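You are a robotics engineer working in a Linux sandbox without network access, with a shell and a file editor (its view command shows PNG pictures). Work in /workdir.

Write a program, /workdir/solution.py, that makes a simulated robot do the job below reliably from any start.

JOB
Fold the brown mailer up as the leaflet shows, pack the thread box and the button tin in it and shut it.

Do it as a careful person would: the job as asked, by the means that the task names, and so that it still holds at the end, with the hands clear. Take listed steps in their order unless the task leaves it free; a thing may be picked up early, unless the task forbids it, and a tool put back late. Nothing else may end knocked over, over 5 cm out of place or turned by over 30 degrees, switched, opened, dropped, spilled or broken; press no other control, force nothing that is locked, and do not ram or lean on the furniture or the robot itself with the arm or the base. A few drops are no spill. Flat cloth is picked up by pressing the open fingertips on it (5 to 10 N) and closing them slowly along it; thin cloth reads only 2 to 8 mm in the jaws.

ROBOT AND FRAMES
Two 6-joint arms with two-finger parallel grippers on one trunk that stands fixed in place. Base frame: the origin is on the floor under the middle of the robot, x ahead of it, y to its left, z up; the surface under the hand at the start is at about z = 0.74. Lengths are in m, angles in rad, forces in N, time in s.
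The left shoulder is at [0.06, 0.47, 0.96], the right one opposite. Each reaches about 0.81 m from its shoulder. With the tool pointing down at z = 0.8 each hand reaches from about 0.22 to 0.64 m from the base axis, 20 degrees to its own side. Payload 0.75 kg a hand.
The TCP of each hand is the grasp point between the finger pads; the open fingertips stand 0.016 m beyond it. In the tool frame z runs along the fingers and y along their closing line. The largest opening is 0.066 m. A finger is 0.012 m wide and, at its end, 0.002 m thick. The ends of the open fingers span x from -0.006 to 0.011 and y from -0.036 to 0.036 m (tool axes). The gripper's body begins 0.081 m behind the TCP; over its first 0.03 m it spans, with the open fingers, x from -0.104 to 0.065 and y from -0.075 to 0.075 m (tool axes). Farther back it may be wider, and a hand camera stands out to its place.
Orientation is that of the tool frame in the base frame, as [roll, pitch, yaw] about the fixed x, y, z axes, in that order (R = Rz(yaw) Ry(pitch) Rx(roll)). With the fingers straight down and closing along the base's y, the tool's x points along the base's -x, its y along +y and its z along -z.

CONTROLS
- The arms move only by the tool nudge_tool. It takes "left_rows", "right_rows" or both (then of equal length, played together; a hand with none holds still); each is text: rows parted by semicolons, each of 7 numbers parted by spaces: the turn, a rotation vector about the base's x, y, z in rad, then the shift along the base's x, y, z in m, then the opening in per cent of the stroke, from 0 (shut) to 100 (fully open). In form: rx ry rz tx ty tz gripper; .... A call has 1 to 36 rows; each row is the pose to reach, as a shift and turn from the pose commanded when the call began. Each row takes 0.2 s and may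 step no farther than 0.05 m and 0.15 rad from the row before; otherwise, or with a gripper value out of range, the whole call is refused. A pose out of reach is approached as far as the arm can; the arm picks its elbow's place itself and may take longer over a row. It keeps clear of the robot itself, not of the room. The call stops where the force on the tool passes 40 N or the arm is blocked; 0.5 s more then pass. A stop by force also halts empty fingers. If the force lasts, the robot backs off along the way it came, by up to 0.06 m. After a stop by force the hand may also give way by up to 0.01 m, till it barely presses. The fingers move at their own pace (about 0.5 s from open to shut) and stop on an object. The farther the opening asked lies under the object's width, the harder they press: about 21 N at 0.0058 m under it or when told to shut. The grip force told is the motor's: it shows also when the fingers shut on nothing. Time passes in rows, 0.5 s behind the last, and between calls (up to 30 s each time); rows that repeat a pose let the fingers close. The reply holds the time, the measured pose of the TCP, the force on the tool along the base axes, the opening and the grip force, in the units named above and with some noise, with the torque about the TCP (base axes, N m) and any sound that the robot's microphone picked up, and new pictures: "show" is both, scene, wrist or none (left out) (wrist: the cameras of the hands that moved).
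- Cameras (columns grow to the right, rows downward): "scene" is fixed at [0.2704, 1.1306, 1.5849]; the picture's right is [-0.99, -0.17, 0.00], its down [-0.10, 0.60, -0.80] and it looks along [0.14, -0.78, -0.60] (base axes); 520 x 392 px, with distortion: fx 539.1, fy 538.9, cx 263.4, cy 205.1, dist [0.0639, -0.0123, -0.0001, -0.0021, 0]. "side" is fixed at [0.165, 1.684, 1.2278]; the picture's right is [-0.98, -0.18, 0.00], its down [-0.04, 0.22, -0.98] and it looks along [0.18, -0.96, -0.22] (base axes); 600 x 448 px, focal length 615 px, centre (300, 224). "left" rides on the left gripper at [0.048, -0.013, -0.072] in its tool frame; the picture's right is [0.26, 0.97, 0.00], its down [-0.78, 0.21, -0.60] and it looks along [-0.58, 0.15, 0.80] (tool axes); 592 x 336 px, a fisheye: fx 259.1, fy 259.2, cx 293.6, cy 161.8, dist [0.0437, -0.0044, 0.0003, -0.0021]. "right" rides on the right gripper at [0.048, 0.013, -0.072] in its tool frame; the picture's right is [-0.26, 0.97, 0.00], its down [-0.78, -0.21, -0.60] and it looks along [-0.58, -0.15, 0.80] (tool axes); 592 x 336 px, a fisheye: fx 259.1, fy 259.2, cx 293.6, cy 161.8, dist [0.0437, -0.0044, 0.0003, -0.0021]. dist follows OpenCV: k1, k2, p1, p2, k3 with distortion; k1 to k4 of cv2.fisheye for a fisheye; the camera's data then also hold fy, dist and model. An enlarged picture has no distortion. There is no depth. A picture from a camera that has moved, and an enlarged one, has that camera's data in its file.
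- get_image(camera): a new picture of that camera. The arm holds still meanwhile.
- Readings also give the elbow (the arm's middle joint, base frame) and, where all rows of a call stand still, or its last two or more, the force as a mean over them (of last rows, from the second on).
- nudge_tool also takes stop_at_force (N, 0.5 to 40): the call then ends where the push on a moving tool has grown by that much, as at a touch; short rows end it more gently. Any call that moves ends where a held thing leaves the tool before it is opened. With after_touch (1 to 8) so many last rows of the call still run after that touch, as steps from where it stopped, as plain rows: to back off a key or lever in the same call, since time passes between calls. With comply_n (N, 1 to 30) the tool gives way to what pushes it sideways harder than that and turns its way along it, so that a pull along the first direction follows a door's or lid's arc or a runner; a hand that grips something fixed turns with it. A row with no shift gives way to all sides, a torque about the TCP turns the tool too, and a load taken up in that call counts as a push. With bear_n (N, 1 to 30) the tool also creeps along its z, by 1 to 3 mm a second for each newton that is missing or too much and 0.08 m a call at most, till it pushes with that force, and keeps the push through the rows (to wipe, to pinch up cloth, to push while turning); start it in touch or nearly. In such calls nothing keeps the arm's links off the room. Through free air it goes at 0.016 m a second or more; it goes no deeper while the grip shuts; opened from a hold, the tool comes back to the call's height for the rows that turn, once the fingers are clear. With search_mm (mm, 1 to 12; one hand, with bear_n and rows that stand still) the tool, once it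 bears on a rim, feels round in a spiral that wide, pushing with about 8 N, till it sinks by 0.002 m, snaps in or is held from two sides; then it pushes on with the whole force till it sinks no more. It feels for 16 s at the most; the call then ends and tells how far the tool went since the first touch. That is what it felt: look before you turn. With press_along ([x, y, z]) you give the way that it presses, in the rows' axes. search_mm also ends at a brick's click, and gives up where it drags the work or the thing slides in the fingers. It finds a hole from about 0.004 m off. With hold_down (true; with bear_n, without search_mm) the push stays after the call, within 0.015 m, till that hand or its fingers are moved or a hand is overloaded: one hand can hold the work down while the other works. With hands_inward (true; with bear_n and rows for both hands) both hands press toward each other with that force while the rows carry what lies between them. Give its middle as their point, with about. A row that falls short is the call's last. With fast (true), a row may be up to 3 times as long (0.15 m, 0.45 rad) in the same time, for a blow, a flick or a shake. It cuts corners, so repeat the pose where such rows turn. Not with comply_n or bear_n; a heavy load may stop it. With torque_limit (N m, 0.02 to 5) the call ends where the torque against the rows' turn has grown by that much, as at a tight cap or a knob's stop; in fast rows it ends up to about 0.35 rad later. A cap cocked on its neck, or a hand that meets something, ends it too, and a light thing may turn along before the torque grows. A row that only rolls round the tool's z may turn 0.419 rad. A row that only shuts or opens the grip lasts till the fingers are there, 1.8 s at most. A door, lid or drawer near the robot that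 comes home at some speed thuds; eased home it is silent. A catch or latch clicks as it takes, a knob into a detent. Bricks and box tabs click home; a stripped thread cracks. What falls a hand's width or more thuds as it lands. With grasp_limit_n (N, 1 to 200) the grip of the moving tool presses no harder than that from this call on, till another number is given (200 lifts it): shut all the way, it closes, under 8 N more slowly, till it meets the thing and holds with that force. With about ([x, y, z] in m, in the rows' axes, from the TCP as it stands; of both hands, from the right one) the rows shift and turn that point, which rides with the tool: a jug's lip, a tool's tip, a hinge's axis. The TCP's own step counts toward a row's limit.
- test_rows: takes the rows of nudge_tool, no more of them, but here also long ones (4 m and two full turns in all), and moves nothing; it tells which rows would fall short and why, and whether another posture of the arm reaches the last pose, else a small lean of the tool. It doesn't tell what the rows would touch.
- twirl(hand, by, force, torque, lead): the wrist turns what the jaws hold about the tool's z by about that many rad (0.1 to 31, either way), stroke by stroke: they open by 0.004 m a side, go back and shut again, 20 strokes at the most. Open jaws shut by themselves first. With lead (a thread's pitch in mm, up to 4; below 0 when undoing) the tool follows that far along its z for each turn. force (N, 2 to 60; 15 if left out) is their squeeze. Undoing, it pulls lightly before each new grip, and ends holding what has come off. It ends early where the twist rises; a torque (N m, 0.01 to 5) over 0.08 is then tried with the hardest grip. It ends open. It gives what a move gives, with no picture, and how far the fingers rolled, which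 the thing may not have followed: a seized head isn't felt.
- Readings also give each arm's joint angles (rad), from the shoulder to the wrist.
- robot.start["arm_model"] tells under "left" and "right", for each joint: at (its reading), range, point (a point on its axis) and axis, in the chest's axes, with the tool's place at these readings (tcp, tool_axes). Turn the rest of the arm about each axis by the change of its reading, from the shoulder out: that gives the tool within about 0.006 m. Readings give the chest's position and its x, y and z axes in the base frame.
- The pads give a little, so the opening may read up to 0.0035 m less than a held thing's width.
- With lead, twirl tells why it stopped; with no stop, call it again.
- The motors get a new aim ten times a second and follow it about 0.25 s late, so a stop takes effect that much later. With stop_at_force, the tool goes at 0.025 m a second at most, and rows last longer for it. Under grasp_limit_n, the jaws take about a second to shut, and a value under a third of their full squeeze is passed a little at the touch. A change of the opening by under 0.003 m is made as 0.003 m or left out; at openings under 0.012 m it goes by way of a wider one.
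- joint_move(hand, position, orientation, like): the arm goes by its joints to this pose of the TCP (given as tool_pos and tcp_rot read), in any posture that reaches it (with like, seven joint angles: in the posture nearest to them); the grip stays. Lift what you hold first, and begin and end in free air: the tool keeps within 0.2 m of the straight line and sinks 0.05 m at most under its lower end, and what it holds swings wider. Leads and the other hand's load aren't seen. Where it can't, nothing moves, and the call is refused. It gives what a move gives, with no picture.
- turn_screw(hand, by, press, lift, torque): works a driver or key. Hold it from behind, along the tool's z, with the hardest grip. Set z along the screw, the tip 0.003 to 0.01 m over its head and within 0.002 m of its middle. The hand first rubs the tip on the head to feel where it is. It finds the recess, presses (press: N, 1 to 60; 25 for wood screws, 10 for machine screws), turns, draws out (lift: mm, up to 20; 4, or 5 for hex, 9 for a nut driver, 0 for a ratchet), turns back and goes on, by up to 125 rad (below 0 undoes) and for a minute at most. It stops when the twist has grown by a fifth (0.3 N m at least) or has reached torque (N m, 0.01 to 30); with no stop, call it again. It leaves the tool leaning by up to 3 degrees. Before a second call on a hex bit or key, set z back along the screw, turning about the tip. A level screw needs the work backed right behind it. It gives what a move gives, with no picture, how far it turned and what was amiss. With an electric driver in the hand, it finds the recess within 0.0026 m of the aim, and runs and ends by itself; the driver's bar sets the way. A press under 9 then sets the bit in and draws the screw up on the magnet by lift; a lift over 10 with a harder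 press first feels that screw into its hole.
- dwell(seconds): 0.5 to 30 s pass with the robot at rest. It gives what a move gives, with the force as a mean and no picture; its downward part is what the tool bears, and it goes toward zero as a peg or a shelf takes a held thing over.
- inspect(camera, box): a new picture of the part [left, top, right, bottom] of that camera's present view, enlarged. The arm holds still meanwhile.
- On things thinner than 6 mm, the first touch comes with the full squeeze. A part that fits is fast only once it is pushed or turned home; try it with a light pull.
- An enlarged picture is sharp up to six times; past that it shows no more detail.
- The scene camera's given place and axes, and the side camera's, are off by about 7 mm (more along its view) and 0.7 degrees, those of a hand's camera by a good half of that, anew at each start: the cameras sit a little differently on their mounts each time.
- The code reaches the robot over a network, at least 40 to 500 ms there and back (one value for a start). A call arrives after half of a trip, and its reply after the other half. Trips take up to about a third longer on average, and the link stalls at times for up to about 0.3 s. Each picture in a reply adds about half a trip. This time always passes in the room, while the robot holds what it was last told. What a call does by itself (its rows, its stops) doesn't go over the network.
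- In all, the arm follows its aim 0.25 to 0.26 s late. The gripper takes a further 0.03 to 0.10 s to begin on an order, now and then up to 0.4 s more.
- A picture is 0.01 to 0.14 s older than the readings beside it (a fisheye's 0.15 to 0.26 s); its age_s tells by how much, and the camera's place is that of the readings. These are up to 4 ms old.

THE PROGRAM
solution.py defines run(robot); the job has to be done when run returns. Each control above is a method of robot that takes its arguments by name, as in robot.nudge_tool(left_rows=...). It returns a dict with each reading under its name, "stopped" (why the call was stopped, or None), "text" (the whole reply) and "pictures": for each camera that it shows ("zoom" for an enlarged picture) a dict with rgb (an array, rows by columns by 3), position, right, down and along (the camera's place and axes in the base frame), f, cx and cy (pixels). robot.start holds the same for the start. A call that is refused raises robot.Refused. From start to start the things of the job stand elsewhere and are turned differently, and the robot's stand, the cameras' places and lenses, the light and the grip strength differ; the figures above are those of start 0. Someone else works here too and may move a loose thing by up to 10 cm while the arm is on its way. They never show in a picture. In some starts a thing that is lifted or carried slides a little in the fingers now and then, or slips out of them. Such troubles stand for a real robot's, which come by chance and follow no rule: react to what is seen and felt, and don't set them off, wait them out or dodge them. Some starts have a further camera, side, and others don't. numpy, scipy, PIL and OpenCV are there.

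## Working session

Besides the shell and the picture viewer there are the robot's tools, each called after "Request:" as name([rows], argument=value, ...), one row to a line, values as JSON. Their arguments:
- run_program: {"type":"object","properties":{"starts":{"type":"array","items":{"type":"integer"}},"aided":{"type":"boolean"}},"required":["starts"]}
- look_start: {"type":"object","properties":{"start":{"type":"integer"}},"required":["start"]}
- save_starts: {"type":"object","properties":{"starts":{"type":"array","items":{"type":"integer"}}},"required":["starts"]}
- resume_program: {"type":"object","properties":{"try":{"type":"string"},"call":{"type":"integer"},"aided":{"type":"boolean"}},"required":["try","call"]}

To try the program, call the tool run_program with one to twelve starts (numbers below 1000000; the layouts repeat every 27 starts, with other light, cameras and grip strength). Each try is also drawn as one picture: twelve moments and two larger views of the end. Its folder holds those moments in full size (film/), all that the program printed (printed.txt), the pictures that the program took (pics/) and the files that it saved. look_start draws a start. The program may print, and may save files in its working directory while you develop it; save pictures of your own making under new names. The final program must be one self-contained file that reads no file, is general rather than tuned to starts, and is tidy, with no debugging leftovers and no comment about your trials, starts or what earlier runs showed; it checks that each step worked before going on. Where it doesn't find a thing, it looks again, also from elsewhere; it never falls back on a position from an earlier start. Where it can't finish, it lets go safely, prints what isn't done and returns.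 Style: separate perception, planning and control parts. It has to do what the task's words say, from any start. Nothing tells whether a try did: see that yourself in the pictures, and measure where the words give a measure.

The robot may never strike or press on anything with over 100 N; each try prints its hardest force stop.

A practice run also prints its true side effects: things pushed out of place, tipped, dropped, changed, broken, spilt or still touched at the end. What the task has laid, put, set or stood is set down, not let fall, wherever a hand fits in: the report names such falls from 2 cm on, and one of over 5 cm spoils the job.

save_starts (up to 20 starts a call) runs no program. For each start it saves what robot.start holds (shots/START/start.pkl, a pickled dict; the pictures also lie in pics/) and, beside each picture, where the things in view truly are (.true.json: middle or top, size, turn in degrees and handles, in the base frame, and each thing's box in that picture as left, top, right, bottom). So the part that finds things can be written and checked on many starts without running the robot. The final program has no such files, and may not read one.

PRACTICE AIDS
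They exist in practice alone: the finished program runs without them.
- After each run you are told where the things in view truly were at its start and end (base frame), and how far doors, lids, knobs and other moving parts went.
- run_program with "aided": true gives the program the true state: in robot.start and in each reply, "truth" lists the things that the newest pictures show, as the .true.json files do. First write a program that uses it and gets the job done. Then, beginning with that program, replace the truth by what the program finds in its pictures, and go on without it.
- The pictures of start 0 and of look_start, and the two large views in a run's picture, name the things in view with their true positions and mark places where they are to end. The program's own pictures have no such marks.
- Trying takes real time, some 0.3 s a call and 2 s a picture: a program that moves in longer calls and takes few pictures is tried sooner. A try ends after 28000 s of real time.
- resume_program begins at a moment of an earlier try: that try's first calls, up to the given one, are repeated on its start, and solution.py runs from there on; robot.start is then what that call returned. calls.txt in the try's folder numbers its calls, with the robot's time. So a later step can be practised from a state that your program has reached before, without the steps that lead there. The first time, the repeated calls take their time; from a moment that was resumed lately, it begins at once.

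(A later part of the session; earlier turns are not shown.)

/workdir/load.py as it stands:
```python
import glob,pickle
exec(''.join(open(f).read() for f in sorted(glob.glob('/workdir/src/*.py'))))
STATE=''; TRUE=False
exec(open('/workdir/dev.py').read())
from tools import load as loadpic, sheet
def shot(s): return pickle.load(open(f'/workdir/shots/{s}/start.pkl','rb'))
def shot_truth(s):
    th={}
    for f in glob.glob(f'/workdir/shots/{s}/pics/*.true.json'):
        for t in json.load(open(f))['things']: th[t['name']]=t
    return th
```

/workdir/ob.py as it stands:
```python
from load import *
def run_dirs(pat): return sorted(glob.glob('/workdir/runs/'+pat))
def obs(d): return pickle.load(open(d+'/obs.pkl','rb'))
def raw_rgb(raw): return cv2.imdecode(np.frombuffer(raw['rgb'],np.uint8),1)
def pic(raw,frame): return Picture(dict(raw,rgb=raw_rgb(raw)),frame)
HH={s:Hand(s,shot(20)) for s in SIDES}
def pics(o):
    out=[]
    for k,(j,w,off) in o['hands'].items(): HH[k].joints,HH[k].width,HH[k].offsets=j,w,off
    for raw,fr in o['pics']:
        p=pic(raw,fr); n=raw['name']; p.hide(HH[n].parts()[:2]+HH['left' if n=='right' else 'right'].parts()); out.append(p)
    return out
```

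Request:
run_program(starts=[1,8,20], aided=true)

```text
start 1: the program ran to its end; ended at 446 s after 224 calls; force stops 0; side effects: parcel right side is still touched; picture: runs/063_start1/film.png
truly, at the start (base frame, m): brown mailer middle [0.313, 0.189, 0.741], turned -86.0 degrees; thread box middle [0.367, -0.094, 0.753], turned -76.0 degrees; brown mailer inside top [0.317, 0.19, 0.743], turned -86.0 degrees; button tin middle [0.286, -0.119, 0.752], turned -62.0 degrees; brown mailer back wall middle [0.394, 0.196, 0.741], turned to -0.0 degrees (shut 90.0, open 0.0); brown mailer left back ear middle [0.384, 0.303, 0.741], turned to 0.0 degrees (shut 90.0, open 0.0); brown mailer lid middle [0.473, 0.202, 0.741], turned to -0.0 degrees (shut 90.0, open 0.0); brown mailer left lid wing middle [0.466, 0.3, 0.741], turned to 0.0 degrees (shut 90.0, open 0.0); brown mailer left outer wall middle [0.304, 0.307, 0.741], turned to -0.0 degrees (shut 90.0, open 0.0); brown mailer left wall top middle [0.301, 0.34, 0.741], turned to -0.0 degrees (shut 90.0, open 0.0); brown mailer right back ear middle [0.401, 0.088, 0.741], turned to 0.0 degrees (shut 90.0, open 0.0); brown mailer tuck flap middle [0.549, 0.207, 0.741], turned to -0.0 degrees (shut 90.0, open 0.0); brown mailer right lid wing middle [0.481, 0.103, 0.741], turned to 0.0 degrees (shut 90.0, open 0.0); brown mailer left inner wall middle [0.299, 0.372, 0.741], turned to -0.0 degrees (shut 90.0, open 0.0); brown mailer front wall middle [0.233, 0.183, 0.741], turned to 0.0 degrees (shut 90.0, open 0.0); brown mailer left front ear middle [0.225, 0.29, 0.741], turned to -0.0 degrees (shut 90.0, open 0.0)
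truly, at the end (base frame, m): brown mailer middle [0.354, 0.21, 0.742], turned -89.0 degrees; thread box middle [0.367, -0.094, 0.753], turned -76.0 degrees; brown mailer inside top [0.358, 0.21, 0.743], turned -89.0 degrees; button tin middle [0.286, -0.119, 0.752], turned -62.0 degrees; brown mailer right wall top middle [0.356, 0.059, 0.741], turned to 0.6 degrees (shut 90.0, open 0.0); brown mailer right outer wall middle [0.355, 0.092, 0.741], turned to -0.0 degrees (shut 90.0, open 0.0); brown mailer right inner wall middle [0.356, 0.027, 0.742], turned to 0.0 degrees (shut 90.0, open 0.0); brown mailer right front ear middle [0.298, 0.102, 0.769], turned to -10.6 degrees (shut 90.0, open 0.0); brown mailer right back ear middle [0.422, 0.105, 0.767], turned to -23.8 degrees (shut 90.0, open 0.0); brown mailer right lid wing middle [0.433, 0.112, 0.847], turned to 0.7 degrees (shut 90.0, open 0.0); brown mailer front wall middle [0.301, 0.209, 0.771], turned to 86.9 degrees (shut 90.0, open 0.0); brown mailer back wall middle [0.412, 0.21, 0.77], turned to 76.0 degrees (shut 90.0, open 0.0); goods tray middle [0.329, -0.106, 0.746], turned -72.0 degrees; brown mailer lid middle [0.432, 0.211, 0.847], turned to -0.6 degrees (shut 90.0, open 0.0); brown mailer left lid wing middle [0.429, 0.309, 0.848], turned to 4.9 degrees (shut 90.0, open 0.0); brown mailer left front ear middle [0.295, 0.316, 0.769], turned to -10.6 degrees (shut 90.0, open 0.0)
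truly, parts that move: brown mailer back wall turns from 90 (shut) to 0 (open) degrees: -0 at the start, -0 to 153.7 on the way, 76 at the end; brown mailer left back ear turns from 90 (shut) to 0 (open) degrees: 0 at the start, -49.4 to 0 on the way, -24.7 at the end; brown mailer lid turns from 90 (shut) to 0 (open) degrees: -0 at the start, -3.2 to 2.9 on the way, -0.6 at the end; brown mailer left lid wing turns from 90 (shut) to 0 (open) degrees: 0 at the start, 0 to 14.2 on the way, 4.9 at the end; brown mailer left outer wall turns from 90 (shut) to 0 (open) degrees: -0 at the start, -0 to 0.8 on the way, 0.1 at the end; brown mailer left wall top turns from 90 (shut) to 0 (open) degrees: -0 at the start, -0.1 to -0 on the way, 0 at the end; brown mailer right back ear turns from 90 (shut) to 0 (open) degrees: 0 at the start, -49.4 to 2.8 on the way, -23.8 at the end; brown mailer tuck flap turns from 90 (shut) to 0 (open) degrees: -0 at the start, -0 to -0 on the way, 0 at the end
step 4 FAILURE Failure it did not hold experiment:1965 go:1957 carry_out:1839

start 8: the program ran to its end; ended at 782 s after 398 calls; force stops 0; side effects: parcel goods is still touched; picture: runs/063_start8/film.png
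truly, at the start (base frame, m): brown mailer middle [0.404, 0.17, 0.741], turned -85.0 degrees; thread box middle [0.561, -0.13, 0.753], turned -106.0 degrees; brown mailer inside top [0.408, 0.171, 0.743], turned -85.0 degrees; button tin middle [0.478, -0.113, 0.752], turned -92.0 degrees; brown mailer left outer wall middle [0.393, 0.288, 0.741], turned to -0.0 degrees (shut 90.0, open 0.0); brown mailer left back ear middle [0.473, 0.285, 0.741], turned to 0.0 degrees (shut 90.0, open 0.0); brown mailer left wall top middle [0.39, 0.321, 0.741], turned to -0.0 degrees (shut 90.0, open 0.0); brown mailer left front ear middle [0.315, 0.27, 0.741], turned to -0.0 degrees (shut 90.0, open 0.0); brown mailer back wall middle [0.485, 0.178, 0.741], turned to -0.0 degrees (shut 90.0, open 0.0); brown mailer front wall middle [0.323, 0.163, 0.741], turned to 0.0 degrees (shut 90.0, open 0.0); brown mailer left inner wall middle [0.387, 0.352, 0.741], turned to -0.0 degrees (shut 90.0, open 0.0); brown mailer left lid wing middle [0.555, 0.283, 0.741], turned to 0.0 degrees (shut 90.0, open 0.0); brown mailer lid middle [0.564, 0.185, 0.741], turned to -0.0 degrees (shut 90.0, open 0.0); brown mailer right outer wall middle [0.415, 0.053, 0.741], turned to -0.0 degrees (shut 90.0, open 0.0); brown mailer right back ear middle [0.493, 0.071, 0.741], turned to 0.0 degrees (shut 90.0, open 0.0); brown mailer right front ear middle [0.335, 0.056, 0.741], turned to -0.0 degrees (shut 90.0, open 0.0)
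truly, at the end (base frame, m): brown mailer middle [0.408, 0.107, 0.793], turned -92.0 degrees; thread box middle [0.473, 0.152, 0.752], turned -2.0 degrees; brown mailer inside top [0.409, 0.107, 0.789], turned -92.0 degrees; button tin middle [0.489, -0.094, 0.752], turned -111.0 degrees; goods tray middle [0.521, -0.126, 0.746], turned -97.0 degrees; brown mailer right back ear middle [0.433, 0.021, 0.764], turned to 89.4 degrees (shut 90.0, open 0.0); brown mailer right outer wall middle [0.434, 0.017, 0.793], turned to 89.6 degrees (shut 90.0, open 0.0); brown mailer right wall top middle [0.464, 0.019, 0.794], turned to 83.1 degrees (shut 90.0, open 0.0); brown mailer right lid wing middle [0.514, 0.004, 0.742], turned to -0.0 degrees (shut 90.0, open 0.0); brown mailer right inner wall middle [0.436, 0.024, 0.793], turned to 96.2 degrees (shut 90.0, open 0.0); brown mailer right front ear middle [0.433, 0.021, 0.823], turned to 89.4 degrees (shut 90.0, open 0.0); brown mailer left front ear middle [0.439, 0.191, 0.823], turned to 89.4 degrees (shut 90.0, open 0.0); brown mailer front wall middle [0.437, 0.106, 0.845], turned to 89.4 degrees (shut 90.0, open 0.0); brown mailer left outer wall middle [0.441, 0.194, 0.793], turned to 89.6 degrees (shut 90.0, open 0.0); brown mailer left inner wall middle [0.442, 0.187, 0.793], turned to 98.9 degrees (shut 90.0, open 0.0); brown mailer left wall top middle [0.471, 0.19, 0.794], turned to 80.3 degrees (shut 90.0, open 0.0)
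truly, parts that move: brown mailer left outer wall turns from 90 (shut) to 0 (open) degrees: -0 at the start, -0 to 90.4 on the way, 89.6 at the end; brown mailer left back ear turns from 90 (shut) to 0 (open) degrees: 0 at the start, -41.5 to 151.8 on the way, 89.4 at the end; brown mailer left wall top turns from 90 (shut) to 0 (open) degrees: -0 at the start, -11.9 to 98.4 on the way, 80.3 at the end; brown mailer left front ear turns from 90 (shut) to 0 (open) degrees: -0 at the start, -9.4 to 152.2 on the way, 89.4 at the end; brown mailer back wall turns from 90 (shut) to 0 (open) degrees: -0 at the start, -0 to 151.7 on the way, 89.4 at the end; brown mailer front wall turns from 90 (shut) to 0 (open) degrees: 0 at the start, 0 to 141 on the way, 89.4 at the end; brown mailer left inner wall turns from 90 (shut) to 0 (open) degrees: -0 at the start, -13.9 to 110.9 on the way, 98.9 at the end; brown mailer left lid wing turns from 90 (shut) to 0 (open) degrees: 0 at the start, 0 to 17.9 on the way, 8.4 at the end
step 14 FAILURE RuntimeError strict experiment:1965 go:1957 carry_out:1837 recover:1949

start 20: the program ran to its end; ended at 1151 s after 512 calls; force stops 0; side effects: parcel front is still touched; parcel lid is still touched; parcel left side is still touched; parcel left roll is still touched; picture: runs/063_start20/film.png
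truly, at the start (base frame, m): brown mailer middle [0.335, 0.095, 0.741], turned -80.0 degrees; thread box middle [0.421, -0.202, 0.753], turned 24.0 degrees; brown mailer inside top [0.339, 0.095, 0.743], turned -80.0 degrees; button tin middle [0.461, -0.277, 0.752], turned 38.0 degrees; brown mailer back wall middle [0.415, 0.109, 0.741], turned to -0.0 degrees (shut 90.0, open 0.0); brown mailer front wall middle [0.256, 0.08, 0.741], turned to -0.0 degrees (shut 90.0, open 0.0); brown mailer left outer wall middle [0.314, 0.211, 0.741], turned to -0.0 degrees (shut 90.0, open 0.0); brown mailer right outer wall middle [0.356, -0.022, 0.741], turned to -0.0 degrees (shut 90.0, open 0.0); brown mailer left back ear middle [0.394, 0.214, 0.741], turned to 0.0 degrees (shut 90.0, open 0.0); brown mailer left front ear middle [0.238, 0.186, 0.741], turned to -0.0 degrees (shut 90.0, open 0.0); brown mailer right back ear middle [0.432, 0.003, 0.741], turned to 0.0 degrees (shut 90.0, open 0.0); brown mailer right front ear middle [0.276, -0.025, 0.741], turned to -0.0 degrees (shut 90.0, open 0.0); brown mailer left wall top middle [0.308, 0.243, 0.741], turned to -0.0 degrees (shut 90.0, open 0.0); brown mailer right wall top middle [0.362, -0.054, 0.741], turned to -0.0 degrees (shut 90.0, open 0.0); brown mailer lid middle [0.493, 0.123, 0.741], turned to -0.0 degrees (shut 90.0, open 0.0); brown mailer left inner wall middle [0.303, 0.275, 0.741], turned to -0.0 degrees (shut 90.0, open 0.0)
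truly, at the end (base frame, m): brown mailer middle [0.363, 0.078, 0.783], turned -99.0 degrees; thread box middle [0.36, 0.13, 0.785], turned 162.0 degrees; brown mailer inside top [0.364, 0.078, 0.787], turned -99.0 degrees; button tin middle [0.34, 0.059, 0.772], turned 43.0 degrees; brown mailer left wall top middle [0.328, 0.17, 0.817], turned to 83.3 degrees (shut 90.0, open 0.0); brown mailer left front ear middle [0.336, 0.169, 0.775], turned to 89.4 degrees (shut 90.0, open 0.0); brown mailer left lid wing middle [0.347, 0.159, 0.804], turned to 89.0 degrees (shut 90.0, open 0.0); brown mailer left inner wall middle [0.35, 0.163, 0.801], turned to 96.0 degrees (shut 90.0, open 0.0); brown mailer left outer wall middle [0.353, 0.17, 0.8], turned to 89.5 degrees (shut 90.0, open 0.0); brown mailer lid middle [0.317, 0.085, 0.816], turned to 91.5 degrees (shut 90.0, open 0.0); brown mailer tuck flap middle [0.313, 0.086, 0.759], turned to 88.0 degrees (shut 90.0, open 0.0); brown mailer front wall middle [0.31, 0.087, 0.756], turned to 88.0 degrees (shut 90.0, open 0.0); brown mailer left back ear middle [0.37, 0.163, 0.822], turned to 89.5 degrees (shut 90.0, open 0.0); brown mailer back wall middle [0.368, 0.078, 0.842], turned to 91.2 degrees (shut 90.0, open 0.0); brown mailer right lid wing middle [0.323, 0.006, 0.804], turned to 89.1 degrees (shut 90.0, open 0.0); brown mailer right wall top middle [0.302, 0.002, 0.817], turned to 81.8 degrees (shut 90.0, open 0.0)
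truly, parts that move: brown mailer back wall turns from 90 (shut) to 0 (open) degrees: -0 at the start, -0 to 151 on the way, 91.2 at the end; brown mailer front wall turns from 90 (shut) to 0 (open) degrees: -0 at the start, -0 to 145 on the way, 88 at the end; brown mailer left outer wall turns from 90 (shut) to 0 (open) degrees: -0 at the start, -0 to 90.4 on the way, 89.5 at the end; brown mailer right outer wall turns from 90 (shut) to 0 (open) degrees: -0 at the start, -0 to 90.4 on the way, 89.6 at the end; brown mailer left back ear turns from 90 (shut) to 0 (open) degrees: 0 at the start, -38.9 to 155.6 on the way, 89.5 at the end; brown mailer left front ear turns from 90 (shut) to 0 (open) degrees: -0 at the start, -18.9 to 155.3 on the way, 89.4 at the end; brown mailer right back ear turns from 90 (shut) to 0 (open) degrees: 0 at the start, -38.9 to 149.2 on the way, 89.5 at the end; brown mailer right front ear turns from 90 (shut) to 0 (open) degrees: -0 at the start, -18.9 to 153.3 on the way, 89.4 at the end
step 18 FAILURE RuntimeError strict experiment:1965 go:1957 carry_out:1837 recover:1949
```

```bash
cd /workdir && for s in 1 8 20; do echo == $s; cat runs/063_start$s/say.txt; done
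```

```text
== 1
 O[35] q0.99 (313 191 y5) d(0 2 1)  
#0 [35] t65 prise the front wall up
 O[51] q1.00 (356 220 y1) d(1 2 0)  
 O[57] q0.99 (352 218 y2) d(0 3 -0)  
  [72] (left tool)
 O[78] q1.00 (357 215 y1) d(1 1 1)  front=21/17
#1 [78] t138 fold the front wall
 O[87] q0.99 (358 214 y-1) d(-1 2 0)  front=87/87 LFE=-11/-11 RFE=-5/-11
#2 [87] t165 lift the back wall
 O[93] q0.98 (359 214 y-1) d(1 2 0)  RFE=-10/-11
 O[101] q0.96 (355 215 y0) d(-1 2 0)  
 O[123] q0.93 (356 206 y-2) d(0 2 -0)  back=46/45 LW=18/11
#3 [123] t226 fold the back wall
 O[129] q0.90 (357 206 y-2) d(1 2 0)  LW=12/11
 O[135] q0.93 (355 206 y-2) d(0 2 0)  
 O[144] q0.93 (339 206 y4) d(0 2 0)  front=78/77 back=92/92 lid=-0/1 LBE=-14/? RBE=-6/-24
#4 [144] t275 fold the left back ear in
 O[153] q0.59 (340 206 y4) d(1 2 0)  back=82/81 LBE=-14/? RBE=-16/-24
 O[155] q0.93 (339 206 y4) d(-0 2 0)  back=82/81 LBE=-24/? RBE=-18/-24
 O[161] q0.95 (339 205 y4) d(0 2 0)  RBE=-18/-24
 O[171] q0.97 (356 214 y1) d(1 2 1)  
 O[178] q0.96 (356 213 y1) d(1 1 1)  
 O[184] q0.98 (353 212 y1) d(0 1 -0)  
  [185] (left tool)
 O[197] q0.58 (353 212 y0) d(-1 2 -1)  back=76/76 LBE=-30/?
 O[199] q0.93 (352 212 y0) d(-2 2 -1)  back=76/76 LBE=-23/? LW=5/5
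 O[210] q0.59 (354 212 y0) d(0 2 -1)  back=76/76 LBE=3/?
 O[212] q0.94 (353 212 y0) d(-1 2 -1)  back=76/76 LBE=-24/?
 O[222] q0.61 (353 211 y0) d(-1 1 -1)  back=77/76 LBE=3/?
 O[224] q0.94 (352 212 y0) d(-2 2 -1)  back=77/76 LBE=-24/?
FAILURE Failure it did not hold experiment:1965 go:1957 carry_out:1839
== 8
 O[35] q0.99 (396 171 y5) d(-8 1 0)  
#0 [35] t67 prise the front wall up
 O[51] q1.00 (454 218 y1) d(-7 2 -1)  
 O[59] q1.00 (452 216 y2) d(-7 2 -0)  
  [71] (left tool)
 O[77] q0.99 (452 214 y1) d(-8 1 -0)  front=17/18
#1 [77] t140 fold the front wall
 O[86] q0.99 (461 212 y-2) d(-6 2 -1)  front=84/83
#2 [86] t167 lift the back wall
 O[92] q0.99 (460 210 y-2) d(-7 1 -1)  
 O[101] q0.99 (383 217 y-1) d(-7 1 0)  
 O[108] q0.99 (385 217 y-0) d(-7 2 -0)  front=84/83
 O[118] q0.99 (387 212 y1) d(-7 2 -0)  
 O[138] q0.89 (389 207 y-2) d(-7 2 -0)  back=45/44 LW=10/11
#3 [138] t256 fold the back wall
 O[144] q0.95 (387 203 y-2) d(-7 2 -0)  
 O[151] q0.96 (384 200 y-2) d(-8 1 -0)  
 O[160] q0.85 (368 200 y4) d(-8 2 -0)  back=90/90 lid=1/1 LBE=-18/-19 RBE=-8/-19
#4 [160] t306 fold the left back ear in
 O[166] q0.81 (367 198 y4) d(-8 2 -0)  RBE=-10/-19
 O[177] q1.00 (388 213 y1) d(-6 2 -0)  RBE=-15/-19
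 O[184] q0.98 (387 214 y1) d(-7 2 -0)  
 O[191] q0.99 (384 211 y1) d(-8 2 -1)  
 O[201] q0.85 (386 209 y0) d(-7 2 -1)  back=76/76 LBE=88/86
#5 [201] t378 fold the left front ear in
 O[211] q0.96 (386 209 y0) d(-7 2 -1)  front=73/72 LFE=83/?
#6 [211] t407 fold the right back ear in
 O[217] q0.99 (385 208 y0) d(-7 2 -1)  
 O[225] q0.99 (382 217 y-1) d(-10 2 -0)  
 O[235] q0.70 (382 222 y0) d(-10 2 0)  back=83/83 RBE=-8/?
 O[237] q0.86 (384 222 y-0) d(-8 2 -0)  back=83/83 RBE=-8/-8
 O[247] q0.94 (383 224 y1) d(-9 2 -0)  back=75/75 RBE=87/86
#7 [247] t470 fold the right front ear in
 O[255] q0.88 (384 223 y1) d(-8 0 -0)  front=89/88 RFE=75/84
#8 [255] t494 raise the right side
 O[267] q0.98 (383 222 y-0) d(-8 2 -0)  LBE=92/86 RO=50/? RFE=74/84
#9 [267] t515 roll the right side in
 O[271] q0.95 (392 75 y-1) d(-8 1 0)  LBE=92/86 RFE=74/84
 O[278] q0.99 (392 77 y-1) d(-8 2 0)  back=91/91 LBE=92/86 RFE=73/84
  [282] (left tool)
  [290] heard click
 O[295] q0.95 (391 81 y-1) d(-7 2 -0)  back=90/89 LBE=92/86 RT=90/83 RI=90/96 RFE=78/89
#10 [295] t578 raise the left side
 O[302] q0.98 (393 77 y1) d(-7 2 -0)  LBE=92/86 RT=90/83 RI=90/96 RFE=82/89
 O[313] q0.98 (386 77 y1) d(-7 2 -0)  RT=90/83 RI=90/96 RFE=82/89
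 O[328] q0.96 (391 65 y-2) d(-7 -0 -1)  LO=46/? RT=90/83 RI=90/96 RFE=82/89
#11 [328] t628 roll the left side in
  [337] heard click
 O[342] q0.96 (391 66 y-1) d(-6 2 -0)  back=89/89 LT=90/80 LI=90/99 LFE=83/89 RT=90/83 RI=90/96 RFE=82/89
#12 [342] t662 pack the thread box
 O[349] q0.98 (389 68 y-1) d(-7 2 -0)  LT=90/80 LI=90/99 RT=90/83 RI=90/96
 G[352] thread box q1.09 uv(170 -190) z753 t0 d(-7 4 -1)
 G[355] thread box q1.05 uv(170 -192) z753 t0 d(-7 2 -0)
 O[364] q1.00 (390 68 y-2) d(-6 2 -1)  LT=90/80 LI=90/99 LFE=83/89 RT=91/83
 O[377] q0.98 (390 69 y-1) d(-7 2 -1)  LT=90/80 LI=90/99 RT=91/83 RI=90/96 RFE=83/89
 G[378] thread box q1.06 uv(1 -27) z752 t0 d(-7 1 -0)
#13 [378] t736 make room for the button tin
 O[386] q0.98 (389 64 y2) d(-6 1 0)  LT=90/80 LI=90/99 RT=91/83 RI=90/96 RFE=83/89
 G[387] thread box q1.04 uv(6 48) z752 t0 d(-5 3 -1)
#14 [387] t760 pack the button tin
 G[390] button tin q0.99 uv(76 -176) z752 t0 d(-7 4 0)
 G[392] button tin q1.02 uv(76 -178) z752 t0 d(-6 2 0)
 RECOVER[398] the fingers missed the button tin pack:1761 pick_up:1447
FAILURE RuntimeError strict experiment:1965 go:1957 carry_out:1837 recover:1949
== 20
 O[35] q0.94 (335 92 y10) d(0 -3 -0)  
#0 [35] t75 prise the front wall up
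 O[50] q1.00 (372 199 y5) d(1 -3 -1)  
 O[57] q1.00 (370 199 y6) d(0 -2 -0)  
  [71] (left tool)
 O[77] q1.00 (373 197 y4) d(-0 -2 -1)  front=16/18
#1 [77] t159 fold the front wall
 O[87] q0.98 (378 196 y2) d(-0 -1 -1)  front=86/85
#2 [87] t189 lift the back wall
 O[93] q0.99 (377 194 y2) d(0 -2 -1)  
 O[102] q1.00 (355 212 y1) d(2 -2 -1)  
 O[122] q0.89 (355 205 y-2) d(0 -2 -1)  back=45/45 LW=10/11
#3 [122] t260 fold the back wall
 O[128] q0.94 (354 203 y-1) d(0 -2 -0)  
 O[134] q0.92 (353 203 y-1) d(0 -2 -0)  
 O[143] q0.97 (334 203 y5) d(-1 -2 -1)  back=90/90 lid=1/1 LBE=-18/-18 RBE=-6/-18
#4 [143] t314 fold the left back ear in
 O[149] q0.89 (334 200 y5) d(0 -2 -1)  RBE=-9/-18
 O[157] q0.99 (353 214 y1) d(-1 -2 -0)  RBE=-15/-18
 O[164] q0.98 (353 213 y1) d(0 -3 -0)  
 O[170] q0.98 (352 212 y1) d(-0 -2 -1)  
  [171] (left tool)
 O[183] q0.60 (352 211 y1) d(-0 -2 -1)  back=72/72 LBE=6/-19
 O[185] q0.82 (351 211 y1) d(-1 -2 -1)  back=72/72 LBE=-18/-19
 O[196] q0.94 (355 210 y-0) d(-0 -2 -0)  back=73/73 LBE=88/89
#5 [196] t430 fold the left front ear in
 O[206] q0.87 (356 210 y-0) d(1 -2 -0)  front=75/73 LFE=81/?
#6 [206] t460 fold the right back ear in
 O[212] q0.98 (355 209 y-0) d(0 -3 -0)  LFE=82/89
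 O[221] q1.00 (353 220 y-0) d(-0 -2 -0)  LFE=82/89
 O[231] q0.77 (356 223 y1) d(2 -2 -0)  back=72/72 LFE=82/89 RBE=88/86
#7 [231] t508 fold the right front ear in
 O[241] q0.96 (353 224 y1) d(-1 -1 0)  front=90/89 LFE=82/89 RFE=84/88
#8 [241] t536 raise the right side
 O[254] q0.99 (357 222 y0) d(1 -1 -1)  LFE=82/89 RO=50/49
#9 [254] t561 roll the right side in
 O[259] q1.00 (353 94 y-1) d(1 -0 -0)  LFE=82/89 RFE=83/88
 O[266] q0.98 (352 94 y-1) d(-0 -1 -0)  back=91/90 LFE=82/89 RFE=82/88
  [275] heard click
 O[280] q0.96 (351 97 y-1) d(-1 -3 -0)  back=89/89 LFE=82/89 RT=90/80 RI=90/99 RFE=83/89
#10 [280] t624 raise the left side
 O[287] q0.98 (352 94 y0) d(-0 -3 0)  LFE=81/89 RT=90/80 RI=90/99 RFE=83/89
 O[296] q1.00 (355 95 y1) d(-0 -2 -0)  LFE=81/89 RT=90/80 RI=90/99 RFE=83/89
 O[310] q0.93 (364 80 y-3) d(-0 -5 0)  LO=47/? LFE=80/89 RT=90/80 RI=90/99 RFE=83/89
#11 [310] t676 roll the left side in
  [319] heard click
 O[324] q1.00 (362 82 y-2) d(-1 -2 -0)  back=90/89 LT=90/81 LI=90/98 LFE=83/89 RT=90/80 RI=90/99 RFE=83/89
#12 [324] t712 pack the thread box
 O[331] q0.98 (358 85 y-0) d(-1 -3 -0)  LT=90/81 LI=90/98 RT=90/80 RI=90/99
 G[334] thread box q0.34 uv(64 -289) z753 t0 d(-1 -2 -1)
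 G[336] thread box q0.72 uv(61 -290) z753 t0 d(-4 -3 -1)
 G[338] thread box q1.04 uv(64 -290) z753 t0 d(-2 -3 -0)
 O[346] q0.99 (358 85 y-1) d(-1 -3 -1)  LT=90/81 LI=90/98 LFE=84/89 RT=90/80
 O[357] q0.99 (358 86 y-0) d(-1 -2 -0)  LT=90/81 LI=90/98 RT=91/80 RI=90/99 RFE=83/89
 G[358] thread box q1.04 uv(1 -21) z752 t0 d(-1 -3 -0)
#13 [358] t782 make room for the button tin
 O[366] q0.98 (356 82 y3) d(-0 -2 -0)  LT=90/81 LI=90/98 RT=91/80 RI=90/99 RFE=83/89
 G[367] thread box q1.06 uv(6 47) z752 t0 d(1 -1 -0)
#14 [367] t809 pack the button tin
 G[370] button tin q0.99 uv(84 -365) z752 t0 d(-4 -2 0)
 G[372] button tin q1.00 uv(84 -367) z752 t0 d(-4 -3 0)
 O[381] q0.99 (355 81 y3) d(-1 -3 -0)  LT=90/81 LI=90/98 LFE=84/89
 O[394] q0.97 (355 78 y3) d(-0 -3 -1)  LT=91/81 LI=90/98 RT=91/80 RI=90/99 RFE=83/89
 G[395] button tin q0.60 uv(5 -16) z751 t0 d(-0 4 0)
#15 [395] t859 fold the left wing in
 O[402] q0.98 (354 77 y2) d(-0 -4 -1)  LI=90/98 RT=91/82 RI=90/99 RFE=83/90
 O[416] q0.98 (352 77 y2) d(-0 -2 0)  LT=91/81 LI=90/98 LW=88/87 RT=91/82 RI=90/97 RFE=83/89
#16 [416] t916 fold the tuck flap in
 O[424] q0.89 (352 80 y3) d(-1 -1 -1)  LT=91/81 LI=90/99 LFE=84/90 RT=91/82
 O[436] q0.95 (351 82 y4) d(-1 -0 0)  tuck=62/61 LT=91/82 LI=90/98 LFE=84/90 RT=91/82
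#17 [436] t961 fold the right wing in
 O[449] q0.98 (349 78 y2) d(-1 -3 -1)  LT=91/83 LI=90/96 RT=91/82 RI=90/97 RFE=83/89 RW=88/89
#18 [449] t999 shut the lid
  [453] (left tool)
 O[464] q0.74 (345 82 y2) d(-1 -4 -1)  lid=79/? tuck=87/? LT=91/83 LI=90/96 LFE=83/89 LW=108/89 RT=91/82 RI=90/97 RFE=83/89 RW=111/89
 O[475] q0.95 (357 88 y-1) d(-1 -2 -0)  lid=81/92 LT=91/83 LI=90/96 LFE=83/89 LW=108/89 RFE=83/89 RW=111/89
 O[482] q0.95 (359 126 y-2) d(0 -2 -1)  lid=82/91 LT=91/83 LI=90/96 LFE=84/89 LW=108/89 RT=91/82 RI=90/97 RW=111/89
 O[494] q0.91 (355 125 y-1) d(-0 -3 -0)  lid=82/? tuck=84/? LT=91/83 LI=90/96 LFE=83/89 LW=111/89 RT=91/82 RI=90/97 RFE=83/89 RW=111/89
  [502] (left tool)
 O[508] q0.71 (361 122 y-8) d(-4 44 -0) t55 front=45/88 back=97/91 lid=46/92 LO=98/90 LT=92/83 LI=90/96 LFE=83/89 LBE=97/90 LW=131/89 RO=116/? RT=107/82 RI=96/? RFE=11/? RW=111/89
 O[510] q0.52 (357 81 y-8) d(-7 3 -0) t55 front=70/88 back=98/91 lid=14/92 tuck=59/88 LO=48/90 LI=90/96 LFE=83/89 LBE=106/90 LW=118/89 RO=132/? RT=91/82 RFE=70/? RW=135/89
 O[512] q0.53 (357 80 y-8) d(-6 2 1) t55 front=70/88 back=98/91 lid=14/92 tuck=59/88 LO=33/90 LT=92/83 LI=90/96 LFE=83/89 LBE=105/90 LW=126/89 RO=132/? RT=90/82 RFE=73/? RW=134/89
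 RECOVER[512] the mailer is not to be made out prepare:1684 bring:1678 hold:1660 observe:1617
FAILURE RuntimeError strict experiment:1965 go:1957 carry_out:1837 recover:1949
```

View /workdir/runs/063_start8/film.png

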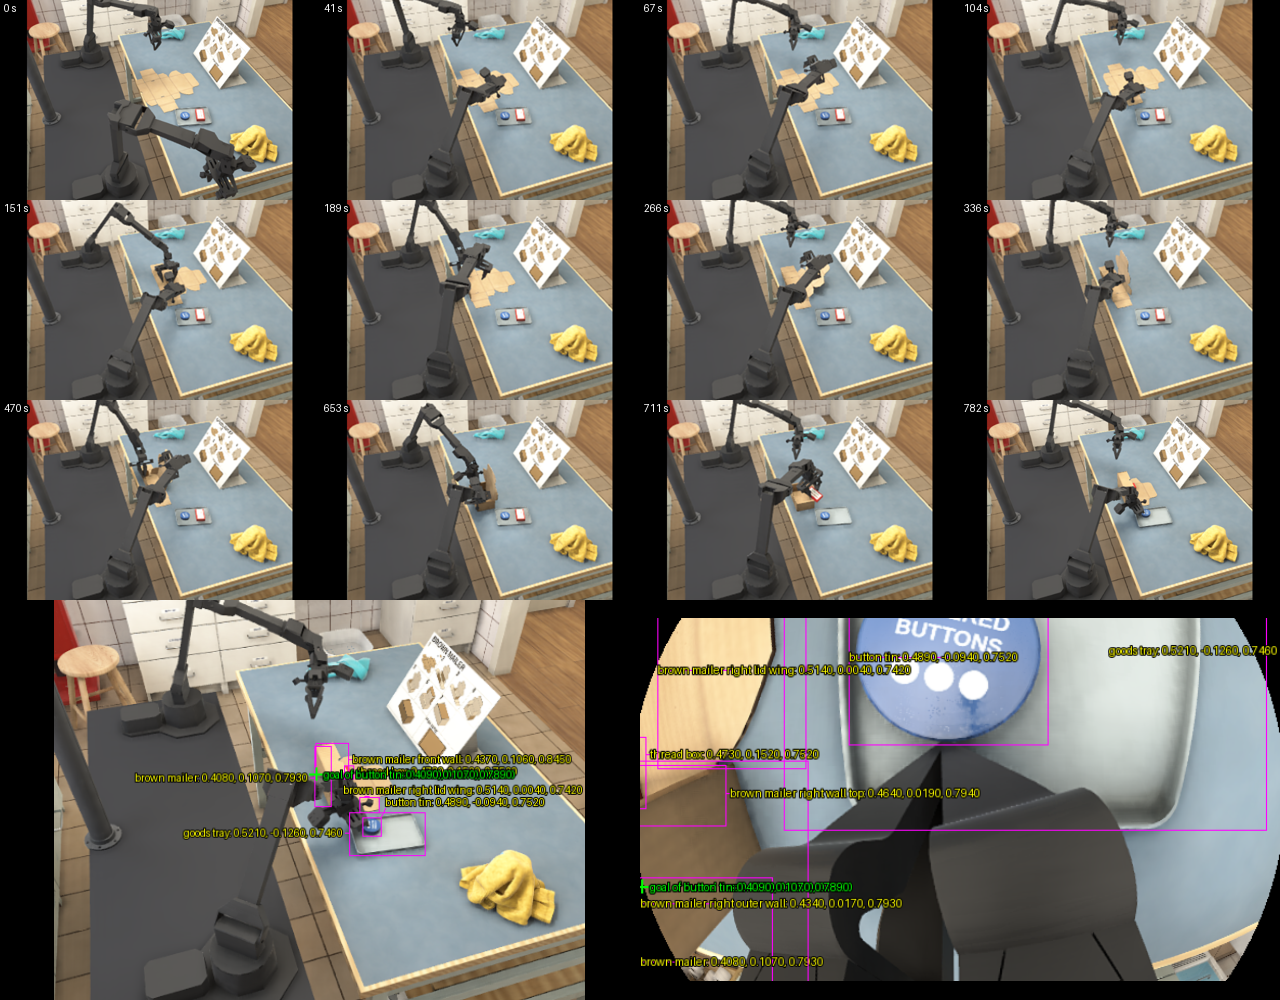

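```bash
cd /workdir && cat trk.py lg2.py && cat dry.py && ls runs/063_start20 runs/063_start20/pics | head -40
```

```text
# trk.py RUNPATTERN [from] [to] : offline tracker check against truth; draws v/a.png for the listed range with -d
from ob import *
import sys,time
def draw(p,m):
    im=np.clip(p.rgb+p.hidden[...,None]*[40,0,40],0,255).astype(np.uint8); im=cv2.resize(im,None,fx=1.5,fy=1.5,interpolation=cv2.INTER_CUBIC)
    for x,y in p.project(m.points(RIM,RIM_PANEL)): cv2.circle(im,(int(x*1.5+.75),int(y*1.5+.75)),0,(0,0,255),-1)
    f,pa,px,n=outer_edges(p,m); o,fd=find_edges(p,px,n,2); hd=fd&False
    for (x,y),a,b in zip(px,fd,hd): cv2.circle(im,(int(x*1.5+.75),int(y*1.5+.75)),1,(0,200,0) if a else (255,255,0) if b else (255,0,0),-1)
    return im[:,150:760]
def err(m,T):
    t=T.get('brown mailer'); s=''
    if t: s='d(%.1f %.1f %.1f)'%(*(m.frame[:2,3]-t['centre'][:2])*1000,np.degrees(rotvec(m.frame[:3,:3])[2])-t['yaw']-90)
    return s+' '+' '.join('%s=%.0f/%.0f'%(sh(n),m.angles[n],a) for n,a in angles_of(T).items() if abs(a-m.angles[n])>2.5)
if __name__=='__main__':
    a=[x for x in sys.argv if x[0]!='-']+[0,0,0]; ims=[]
    for d in run_dirs(a[1]):
        print(d[-14:])
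        for k,o in enumerate(obs(d)):
            if o['kind']!='mailer' or not int(a[2])<=k<=int(a[3] or 999): continue
            P=pics(o); t=time.time(); M=Mailer(o['frame'],{n:o['angles'][n] for n in CREASES})
            m,q=track(P,M,o['changed'])
            print(k,''.join(x[0]['name'][0] for x in o['pics']),'%.1fs q%.2f'%(time.time()-t,q),[sh(c) for c in o['changed']],err(m,o['truth']))
            if '-d' in sys.argv: ims+=[draw(p,m) for p in P]
    if ims: sheet(ims,'v/a.png',min(3,len(ims)) if len(ims)!=4 else 2)
import sys
from load import *
# lg2.py RUNPAT side from to : per-call fingertips in the mailer frame
np.set_printoptions(precision=1,suppress=True,linewidth=200)
d=glob.glob('runs/'+sys.argv[1])[0]; s=sys.argv[2]
log=pickle.load(open(d+'/log.pkl','rb')); H=Hand(s,shot(20)); c,o=pickle.load(open(d+'/ck_end.pkl','rb')); H=loadobj(o).arms.hands[s]
f=lambda T,w:' '.join('(%.0f %.0f %.1f)'%tuple(p) for p in apply(Mi@T,[[0,w/2,0],[0,-w/2,0]] if w>.012 else [[0,0,0]])*1000)
for e in log:
    r=e['r']
    if int(sys.argv[3])<=e['call']<=int(sys.argv[4]) and s+'_joint angles' in r:
        h=e['hands'][s]; H.read(r); H.aim=h['aim']; Mi=inverse(e['frame']); w=[x for x in e['where'] if x[0] not in('play','g','move','follow')]
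        print(e['call'],w[-1][0][:9],''.join(m[0] for m in e['moved']),f(H.tip,H.width),'miss(%.0f %.0f %.0f)'%tuple(Mi[:3,:3]@(H.tip-H.goal)[:3,3]*1000),'F(%.0f %.0f %.0f)'%tuple(Mi[:3,:3]@H.force),'w%.1f g%.0f'%(H.width*1000,r[s+'_grip_force']),(r['stopped'] or '')[11:60],r.get('heard') or '')
# dry.py layouts... [-f] [-v]: kinematic dry run of the whole job with ideal outcomes; prints tight joint margins and close approaches
from sim import *
import sys, inspect as I
EXPECT={'nudge_back':{'back':83}}
def wrapskill(n):
    f=getattr(Skills,n)
    def g(s,hand,*a):
        r=f(s,hand,*a); A=s.mailer.angles; A.update(EXPECT.get(n,{})); d=hand.side
        if n=='fold_ear': A[a[0]]=70
        if n=='stroke_side' and (d=='left' or '-e' not in sys.argv): s.arms.clicks+=1
        if n=='stroke_side': A['back']=89
        if n=='push_left': JOB.goods[0].frame=s.mailer.frame@pose(position=(0,.044,0))
        return r
    setattr(Skills,n,g)
for n in [*EXPECT,'fold_ear','stroke_side','push_left']: wrapskill(n)
class Fake:
    calls=0; Refused=KeyError; t=0
    def __init__(s,st): s.start=st
    def rep(s):
        r={'stopped':None,'text':''}
        for k,h in JOB.arms.hands.items():
            w=h.grip*OPENING/100
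            fs={f.function:f.frame for f in I.stack(0)}
            if w==0 and 'pack' in fs: w=fs['pack'].f_locals['good'].size[1]
            if 'prise_front' in fs and k=='left': w=.065
            r[k+'_joint angles']=np.insert(h.aim,2,0); r[k+'_gripper_width']=max(w,.002); r[k+'_ft_force']=[0,0,0]; r[k+'_grip_force']=0
        return r
    def __getattr__(s,n): return lambda **kw: s.rep()
Arms.look=lambda s,n:None; Arms.look_over_scene=lambda s:None; Job.find=lambda *a:None; Job.measure=lambda *a:True; Job.sees=lambda *a:True
def rec(job): raise
Job.recover=rec
play0=Arms.play; T=[0]; SEEN={}
def play(self,paths,grips=None,**kw):
    st=[f for f in I.stack(0)[1:] if f.function not in('move','set_grip','press','settle','follow','pinch','touch_down','slip_under','g')]
    tr=st[0].function=='travel'; where=[f for f in st if f.function!='travel'][0]; M=JOB.mailer
    for h,p in paths.items():
        o=self.other(h); m=min(h.kinematics.margin(q) for q in p); T[0]+=.2*len(p)+.8
        sub=p[::max(1,len(p)//5)]+p[-1:]; c={}; g=99
        if '-c' in sys.argv:
            g=min(hand_gap((h.side,h.tip_at(q),h.grip*.66),(o.side,o.goal,o.grip*.66)) for q in sub)
            for q in sub:
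                for k,d in contacts(h.side,h.tip_at(q),h.grip*.66,M.frame,M.angles,4).items():
                    if k[0][0]!='f' or '-f' in sys.argv or tr: c[k]=min(d,c.get(k,99))
        if m<.1 or g<15 or c: print(' ',JOB.at,where.function,where.lineno,'T' if tr else '',h.side,'margin %.2f gap %.0f'%(m,g),fmt(c))
    play0(self,paths,grips,**kw)
Arms.play=play
for n in [int(a) for a in sys.argv[1:] if a[0]!='-']:
    t=shot_truth(n); JOB=job=Job(Fake(shot(n))); m=t['brown mailer']; job.mailer.frame=place(*m['centre'][:2],m['yaw']+90); job.places=work_places(m['centre'][0]-.1,.7415); T[0]=0
    for g in job.goods: x=t[g.name]; g.frame=flat_pose(*x['centre'][:2],np.radians(x['yaw']),.744)
    for h in job.arms.hands.values(): h.aim=h.joints=h.joints_for(rest_pose(h)); h.command=h.kinematics.forward(h.aim)
    try:
        job.at=-1; job.observe()
        for job.at,s in enumerate(job.steps()): job.carry_out(s)
        print(n,'done %.0f s'%T[0])
    except Failure as e:
        import traceback; print(n,'FAILURE step',job.at,e,[(f.name,f.lineno) for f in traceback.extract_tb(e.__traceback__)][2:])
runs/063_start20:
calls.txt
ck_00.pkl
ck_01.pkl
ck_02.pkl
ck_03.pkl
ck_04.pkl
ck_05.pkl
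ck_06.pkl
ck_07.pkl
ck_08.pkl
ck_09.pkl
ck_10.pkl
ck_11.pkl
ck_12.pkl
ck_13.pkl
ck_14.pkl
ck_15.pkl
ck_16.pkl
ck_17.pkl
ck_18.pkl
ck_end.pkl
film
film.png
log.pkl
obs.pkl
pics
printed.txt
say.txt
solution.py

runs/063_start20/pics:
000_left.json
000_left.png
000_right.json
000_right.png
000_scene.json
000_scene.png
000_side.json
000_side.png
```

```bash
cd /workdir && cat ob.py load.py sim.py | head -120; python3 lg2.py 063_start8 right 388 398; python3 - <<'E'
from ob import *
d='runs/063_start20'
for k,o in enumerate(obs(d)):
    if o['step']>=17: print(k,o['call'],o['kind'],o['step'],len(o['pics']))
E
```

```text
from load import *
def run_dirs(pat): return sorted(glob.glob('/workdir/runs/'+pat))
def obs(d): return pickle.load(open(d+'/obs.pkl','rb'))
def raw_rgb(raw): return cv2.imdecode(np.frombuffer(raw['rgb'],np.uint8),1)
def pic(raw,frame): return Picture(dict(raw,rgb=raw_rgb(raw)),frame)
HH={s:Hand(s,shot(20)) for s in SIDES}
def pics(o):
    out=[]
    for k,(j,w,off) in o['hands'].items(): HH[k].joints,HH[k].width,HH[k].offsets=j,w,off
    for raw,fr in o['pics']:
        p=pic(raw,fr); n=raw['name']; p.hide(HH[n].parts()[:2]+HH['left' if n=='right' else 'right'].parts()); out.append(p)
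    return out
import glob,pickle
exec(''.join(open(f).read() for f in sorted(glob.glob('/workdir/src/*.py'))))
STATE=''; TRUE=False
exec(open('/workdir/dev.py').read())
from tools import load as loadpic, sheet
def shot(s): return pickle.load(open(f'/workdir/shots/{s}/start.pkl','rb'))
def shot_truth(s):
    th={}
    for f in glob.glob(f'/workdir/shots/{s}/pics/*.true.json'):
        for t in json.load(open(f))['things']: th[t['name']]=t
    return th
from load import *
from scipy.spatial import cKDTree, ConvexHull
def surf(V,step=3.):
    V=np.array(V,float); H=ConvexHull(V); out=[]
    for s in H.simplices:
        a,b,c=V[s]; n=int(max(np.linalg.norm(b-a),np.linalg.norm(c-a),np.linalg.norm(c-b))/step)+1
        out+=[a+(b-a)*i/n+(c-a)*j/n for i in range(n+1) for j in range(n+1-i)]
    P=np.array(out); _,k=np.unique(np.round(P/step*1.3),axis=0,return_index=True); return np.vstack([V,P[k]])
def slab(*levels): return [(x-2.5,y,-h) for h,xs,ys in levels for x in xs for y in ys]
FING=surf(slab((0,(-2.4,7.5),(.3,2.5)),(62,(-26,20),(6,27)),(86,(-20,16),(6,27))),2.)
BODY={'rail':surf(slab((86,(-27,27),(-76,76)),(116,(-27,27),(-76,76))),5),'motor':surf(slab((116,(-35,30),(-25,25)),(225,(-35,30),(-28,28))),7),
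      'd405':surf(slab((113,(-110,-62),(-22,22)),(158,(-100,-30),(-22,22))),6)}
CAM={s:surf(slab((80,(40,66),(-13*k-12,-13*k+12)),(105,(27,62),(-13*k-12,-13*k+12))),5) for s,k in SIDES.items()}
def parts(side,tip,w):
    P={'f+':FING+[0,w/2,0],'f-':(FING+[0,w/2,0])*[1,-1,1],'cam':CAM[side],**BODY}
    return {k:apply(tip,v*MM) for k,v in P.items()}
def arm_points(hand,q):
    _,pts,_=hand.kinematics.chain(q); return np.linspace(pts[2],pts[4],12)
def panel_dist(name,frame,P):
    q=apply(inverse(frame),P); o=PANELS[name].outline[:,:2]; a=o; d=np.roll(o,-1,0)-o
    t=np.clip(((q[:,None,:2]-a)*d).sum(-1)/(d*d).sum(-1),0,1); e=np.linalg.norm(q[:,None,:2]-a-t[...,None]*d,axis=-1).min(1)
    e=np.where(inside_outline(PANELS[name].outline,q),0,e); z=np.abs(q[:,2])-.0015
    return np.where(e>0,np.hypot(e,np.maximum(z,0)),z)
def platform_dist(P):
    return np.hypot(np.maximum(P[:,0]-.17,0),np.maximum(P[:,2]-.833,0)+np.maximum(.785-P[:,2],0)).min()
def contacts(side,tip,w,frame,angles,limit=6,skip=()):
    out={}; F=panel_frames(angles)
    for k,P in parts(side,tip,w).items():
        z=(P[:,2].min()-TABLE_Z)*1000
        if z<limit and k[0]!='f': out[k,'table']=z
        d=platform_dist(P)*1000
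        if d<12: out[k,'PLAT']=d
        c=P.mean(0); r=np.linalg.norm(P-c,axis=1).max()
        for n in PANELS:
            if n in skip: continue
            f=frame@F[n]
            if panel_dist(n,f,c[None])[0]>r+limit*MM: continue
            d=panel_dist(n,f,P).min()*1000
            if d<limit: out[k,n]=d
    return out
def hand_gap(a,b):
    A=np.vstack(list(parts(*a).values())); B=np.vstack(list(parts(*b).values()))
    return cKDTree(A).query(B[::2])[0].min()*1000
def sh(n): return ''.join(w[0] for w in n.split()).upper() if ' ' in n else n
def fmt(c): return ' '.join('%s/%s:%.0f'%(k,sh(n),d) for (k,n),d in c.items())
H={s:Hand(s,shot(20)) for s in SIDES}
def place(x,y,yaw=0): return flat_pose(x,y,np.radians(yaw),TABLE_Z+.0015)
389 call r (51 -267 175.1) (52 -202 185.0) miss(-2 -1 -5) F(9 6 -2) w66.0 g0  
391 call r (76 -207 90.8) (73 -141 90.9) miss(-1 2 3) F(-8 -7 2) w66.0 g0  
393 call r (88 -215 60.6) (93 -150 63.4) miss(15 -4 19) F(5 -1 16) w65.3 g0  
394 call r (89 -219 59.7) (95 -155 62.2) miss(16 -9 18) F(7 -4 26) w65.0 g0  
395 call r (88 -220 58.4) (95 -155 60.9) miss(16 -9 17) F(-1 -13 30) w64.7 g0  
396 call r (59 -196 4.1) (54 -131 2.6) miss(-19 15 -5) F(-6 -6 22) w65.3 g0  
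397 call r (59 -190 4.0) (55 -133 3.0) miss(-19 17 -5) F(-6 -5 19) w57.1 g0  
398 call r (55 -154 3.2) miss(-21 24 -5) F(-3 1 17) w0.0 g11  
49 449 mailer 17 2
50 464 mailer 18 2
51 475 mailer 18 1
52 482 mailer 18 2
53 494 mailer 18 2
54 508 mailer 18 1
55 510 mailer 18 2
56 512 mailer 18 3
```

```bash
cd /workdir && python3 trk.py '063_start20' 50 52 -d
```

```text
ns/063_start20
50 lr 1.2s q0.74 ['lid', 'tuck', 'LW', 'RW'] d(-1.2 -3.6 -0.7) LT=91/83 LI=90/96 LFE=83/89 LBE=93/90 LW=108/89 RT=91/82 RI=90/97 RFE=83/89 RW=111/89
51 r 0.2s q0.95 [] d(-0.8 -2.2 -0.2) lid=81/92 LT=91/83 LI=90/96 LFE=83/89 LBE=93/90 LW=108/89 RFE=83/89 RW=111/89
52 lr 0.4s q0.95 [] d(0.1 -2.3 -0.8) lid=82/91 LT=91/83 LI=90/96 LFE=84/89 LBE=93/90 LW=108/89 RT=91/82 RI=90/97 RW=111/89
```

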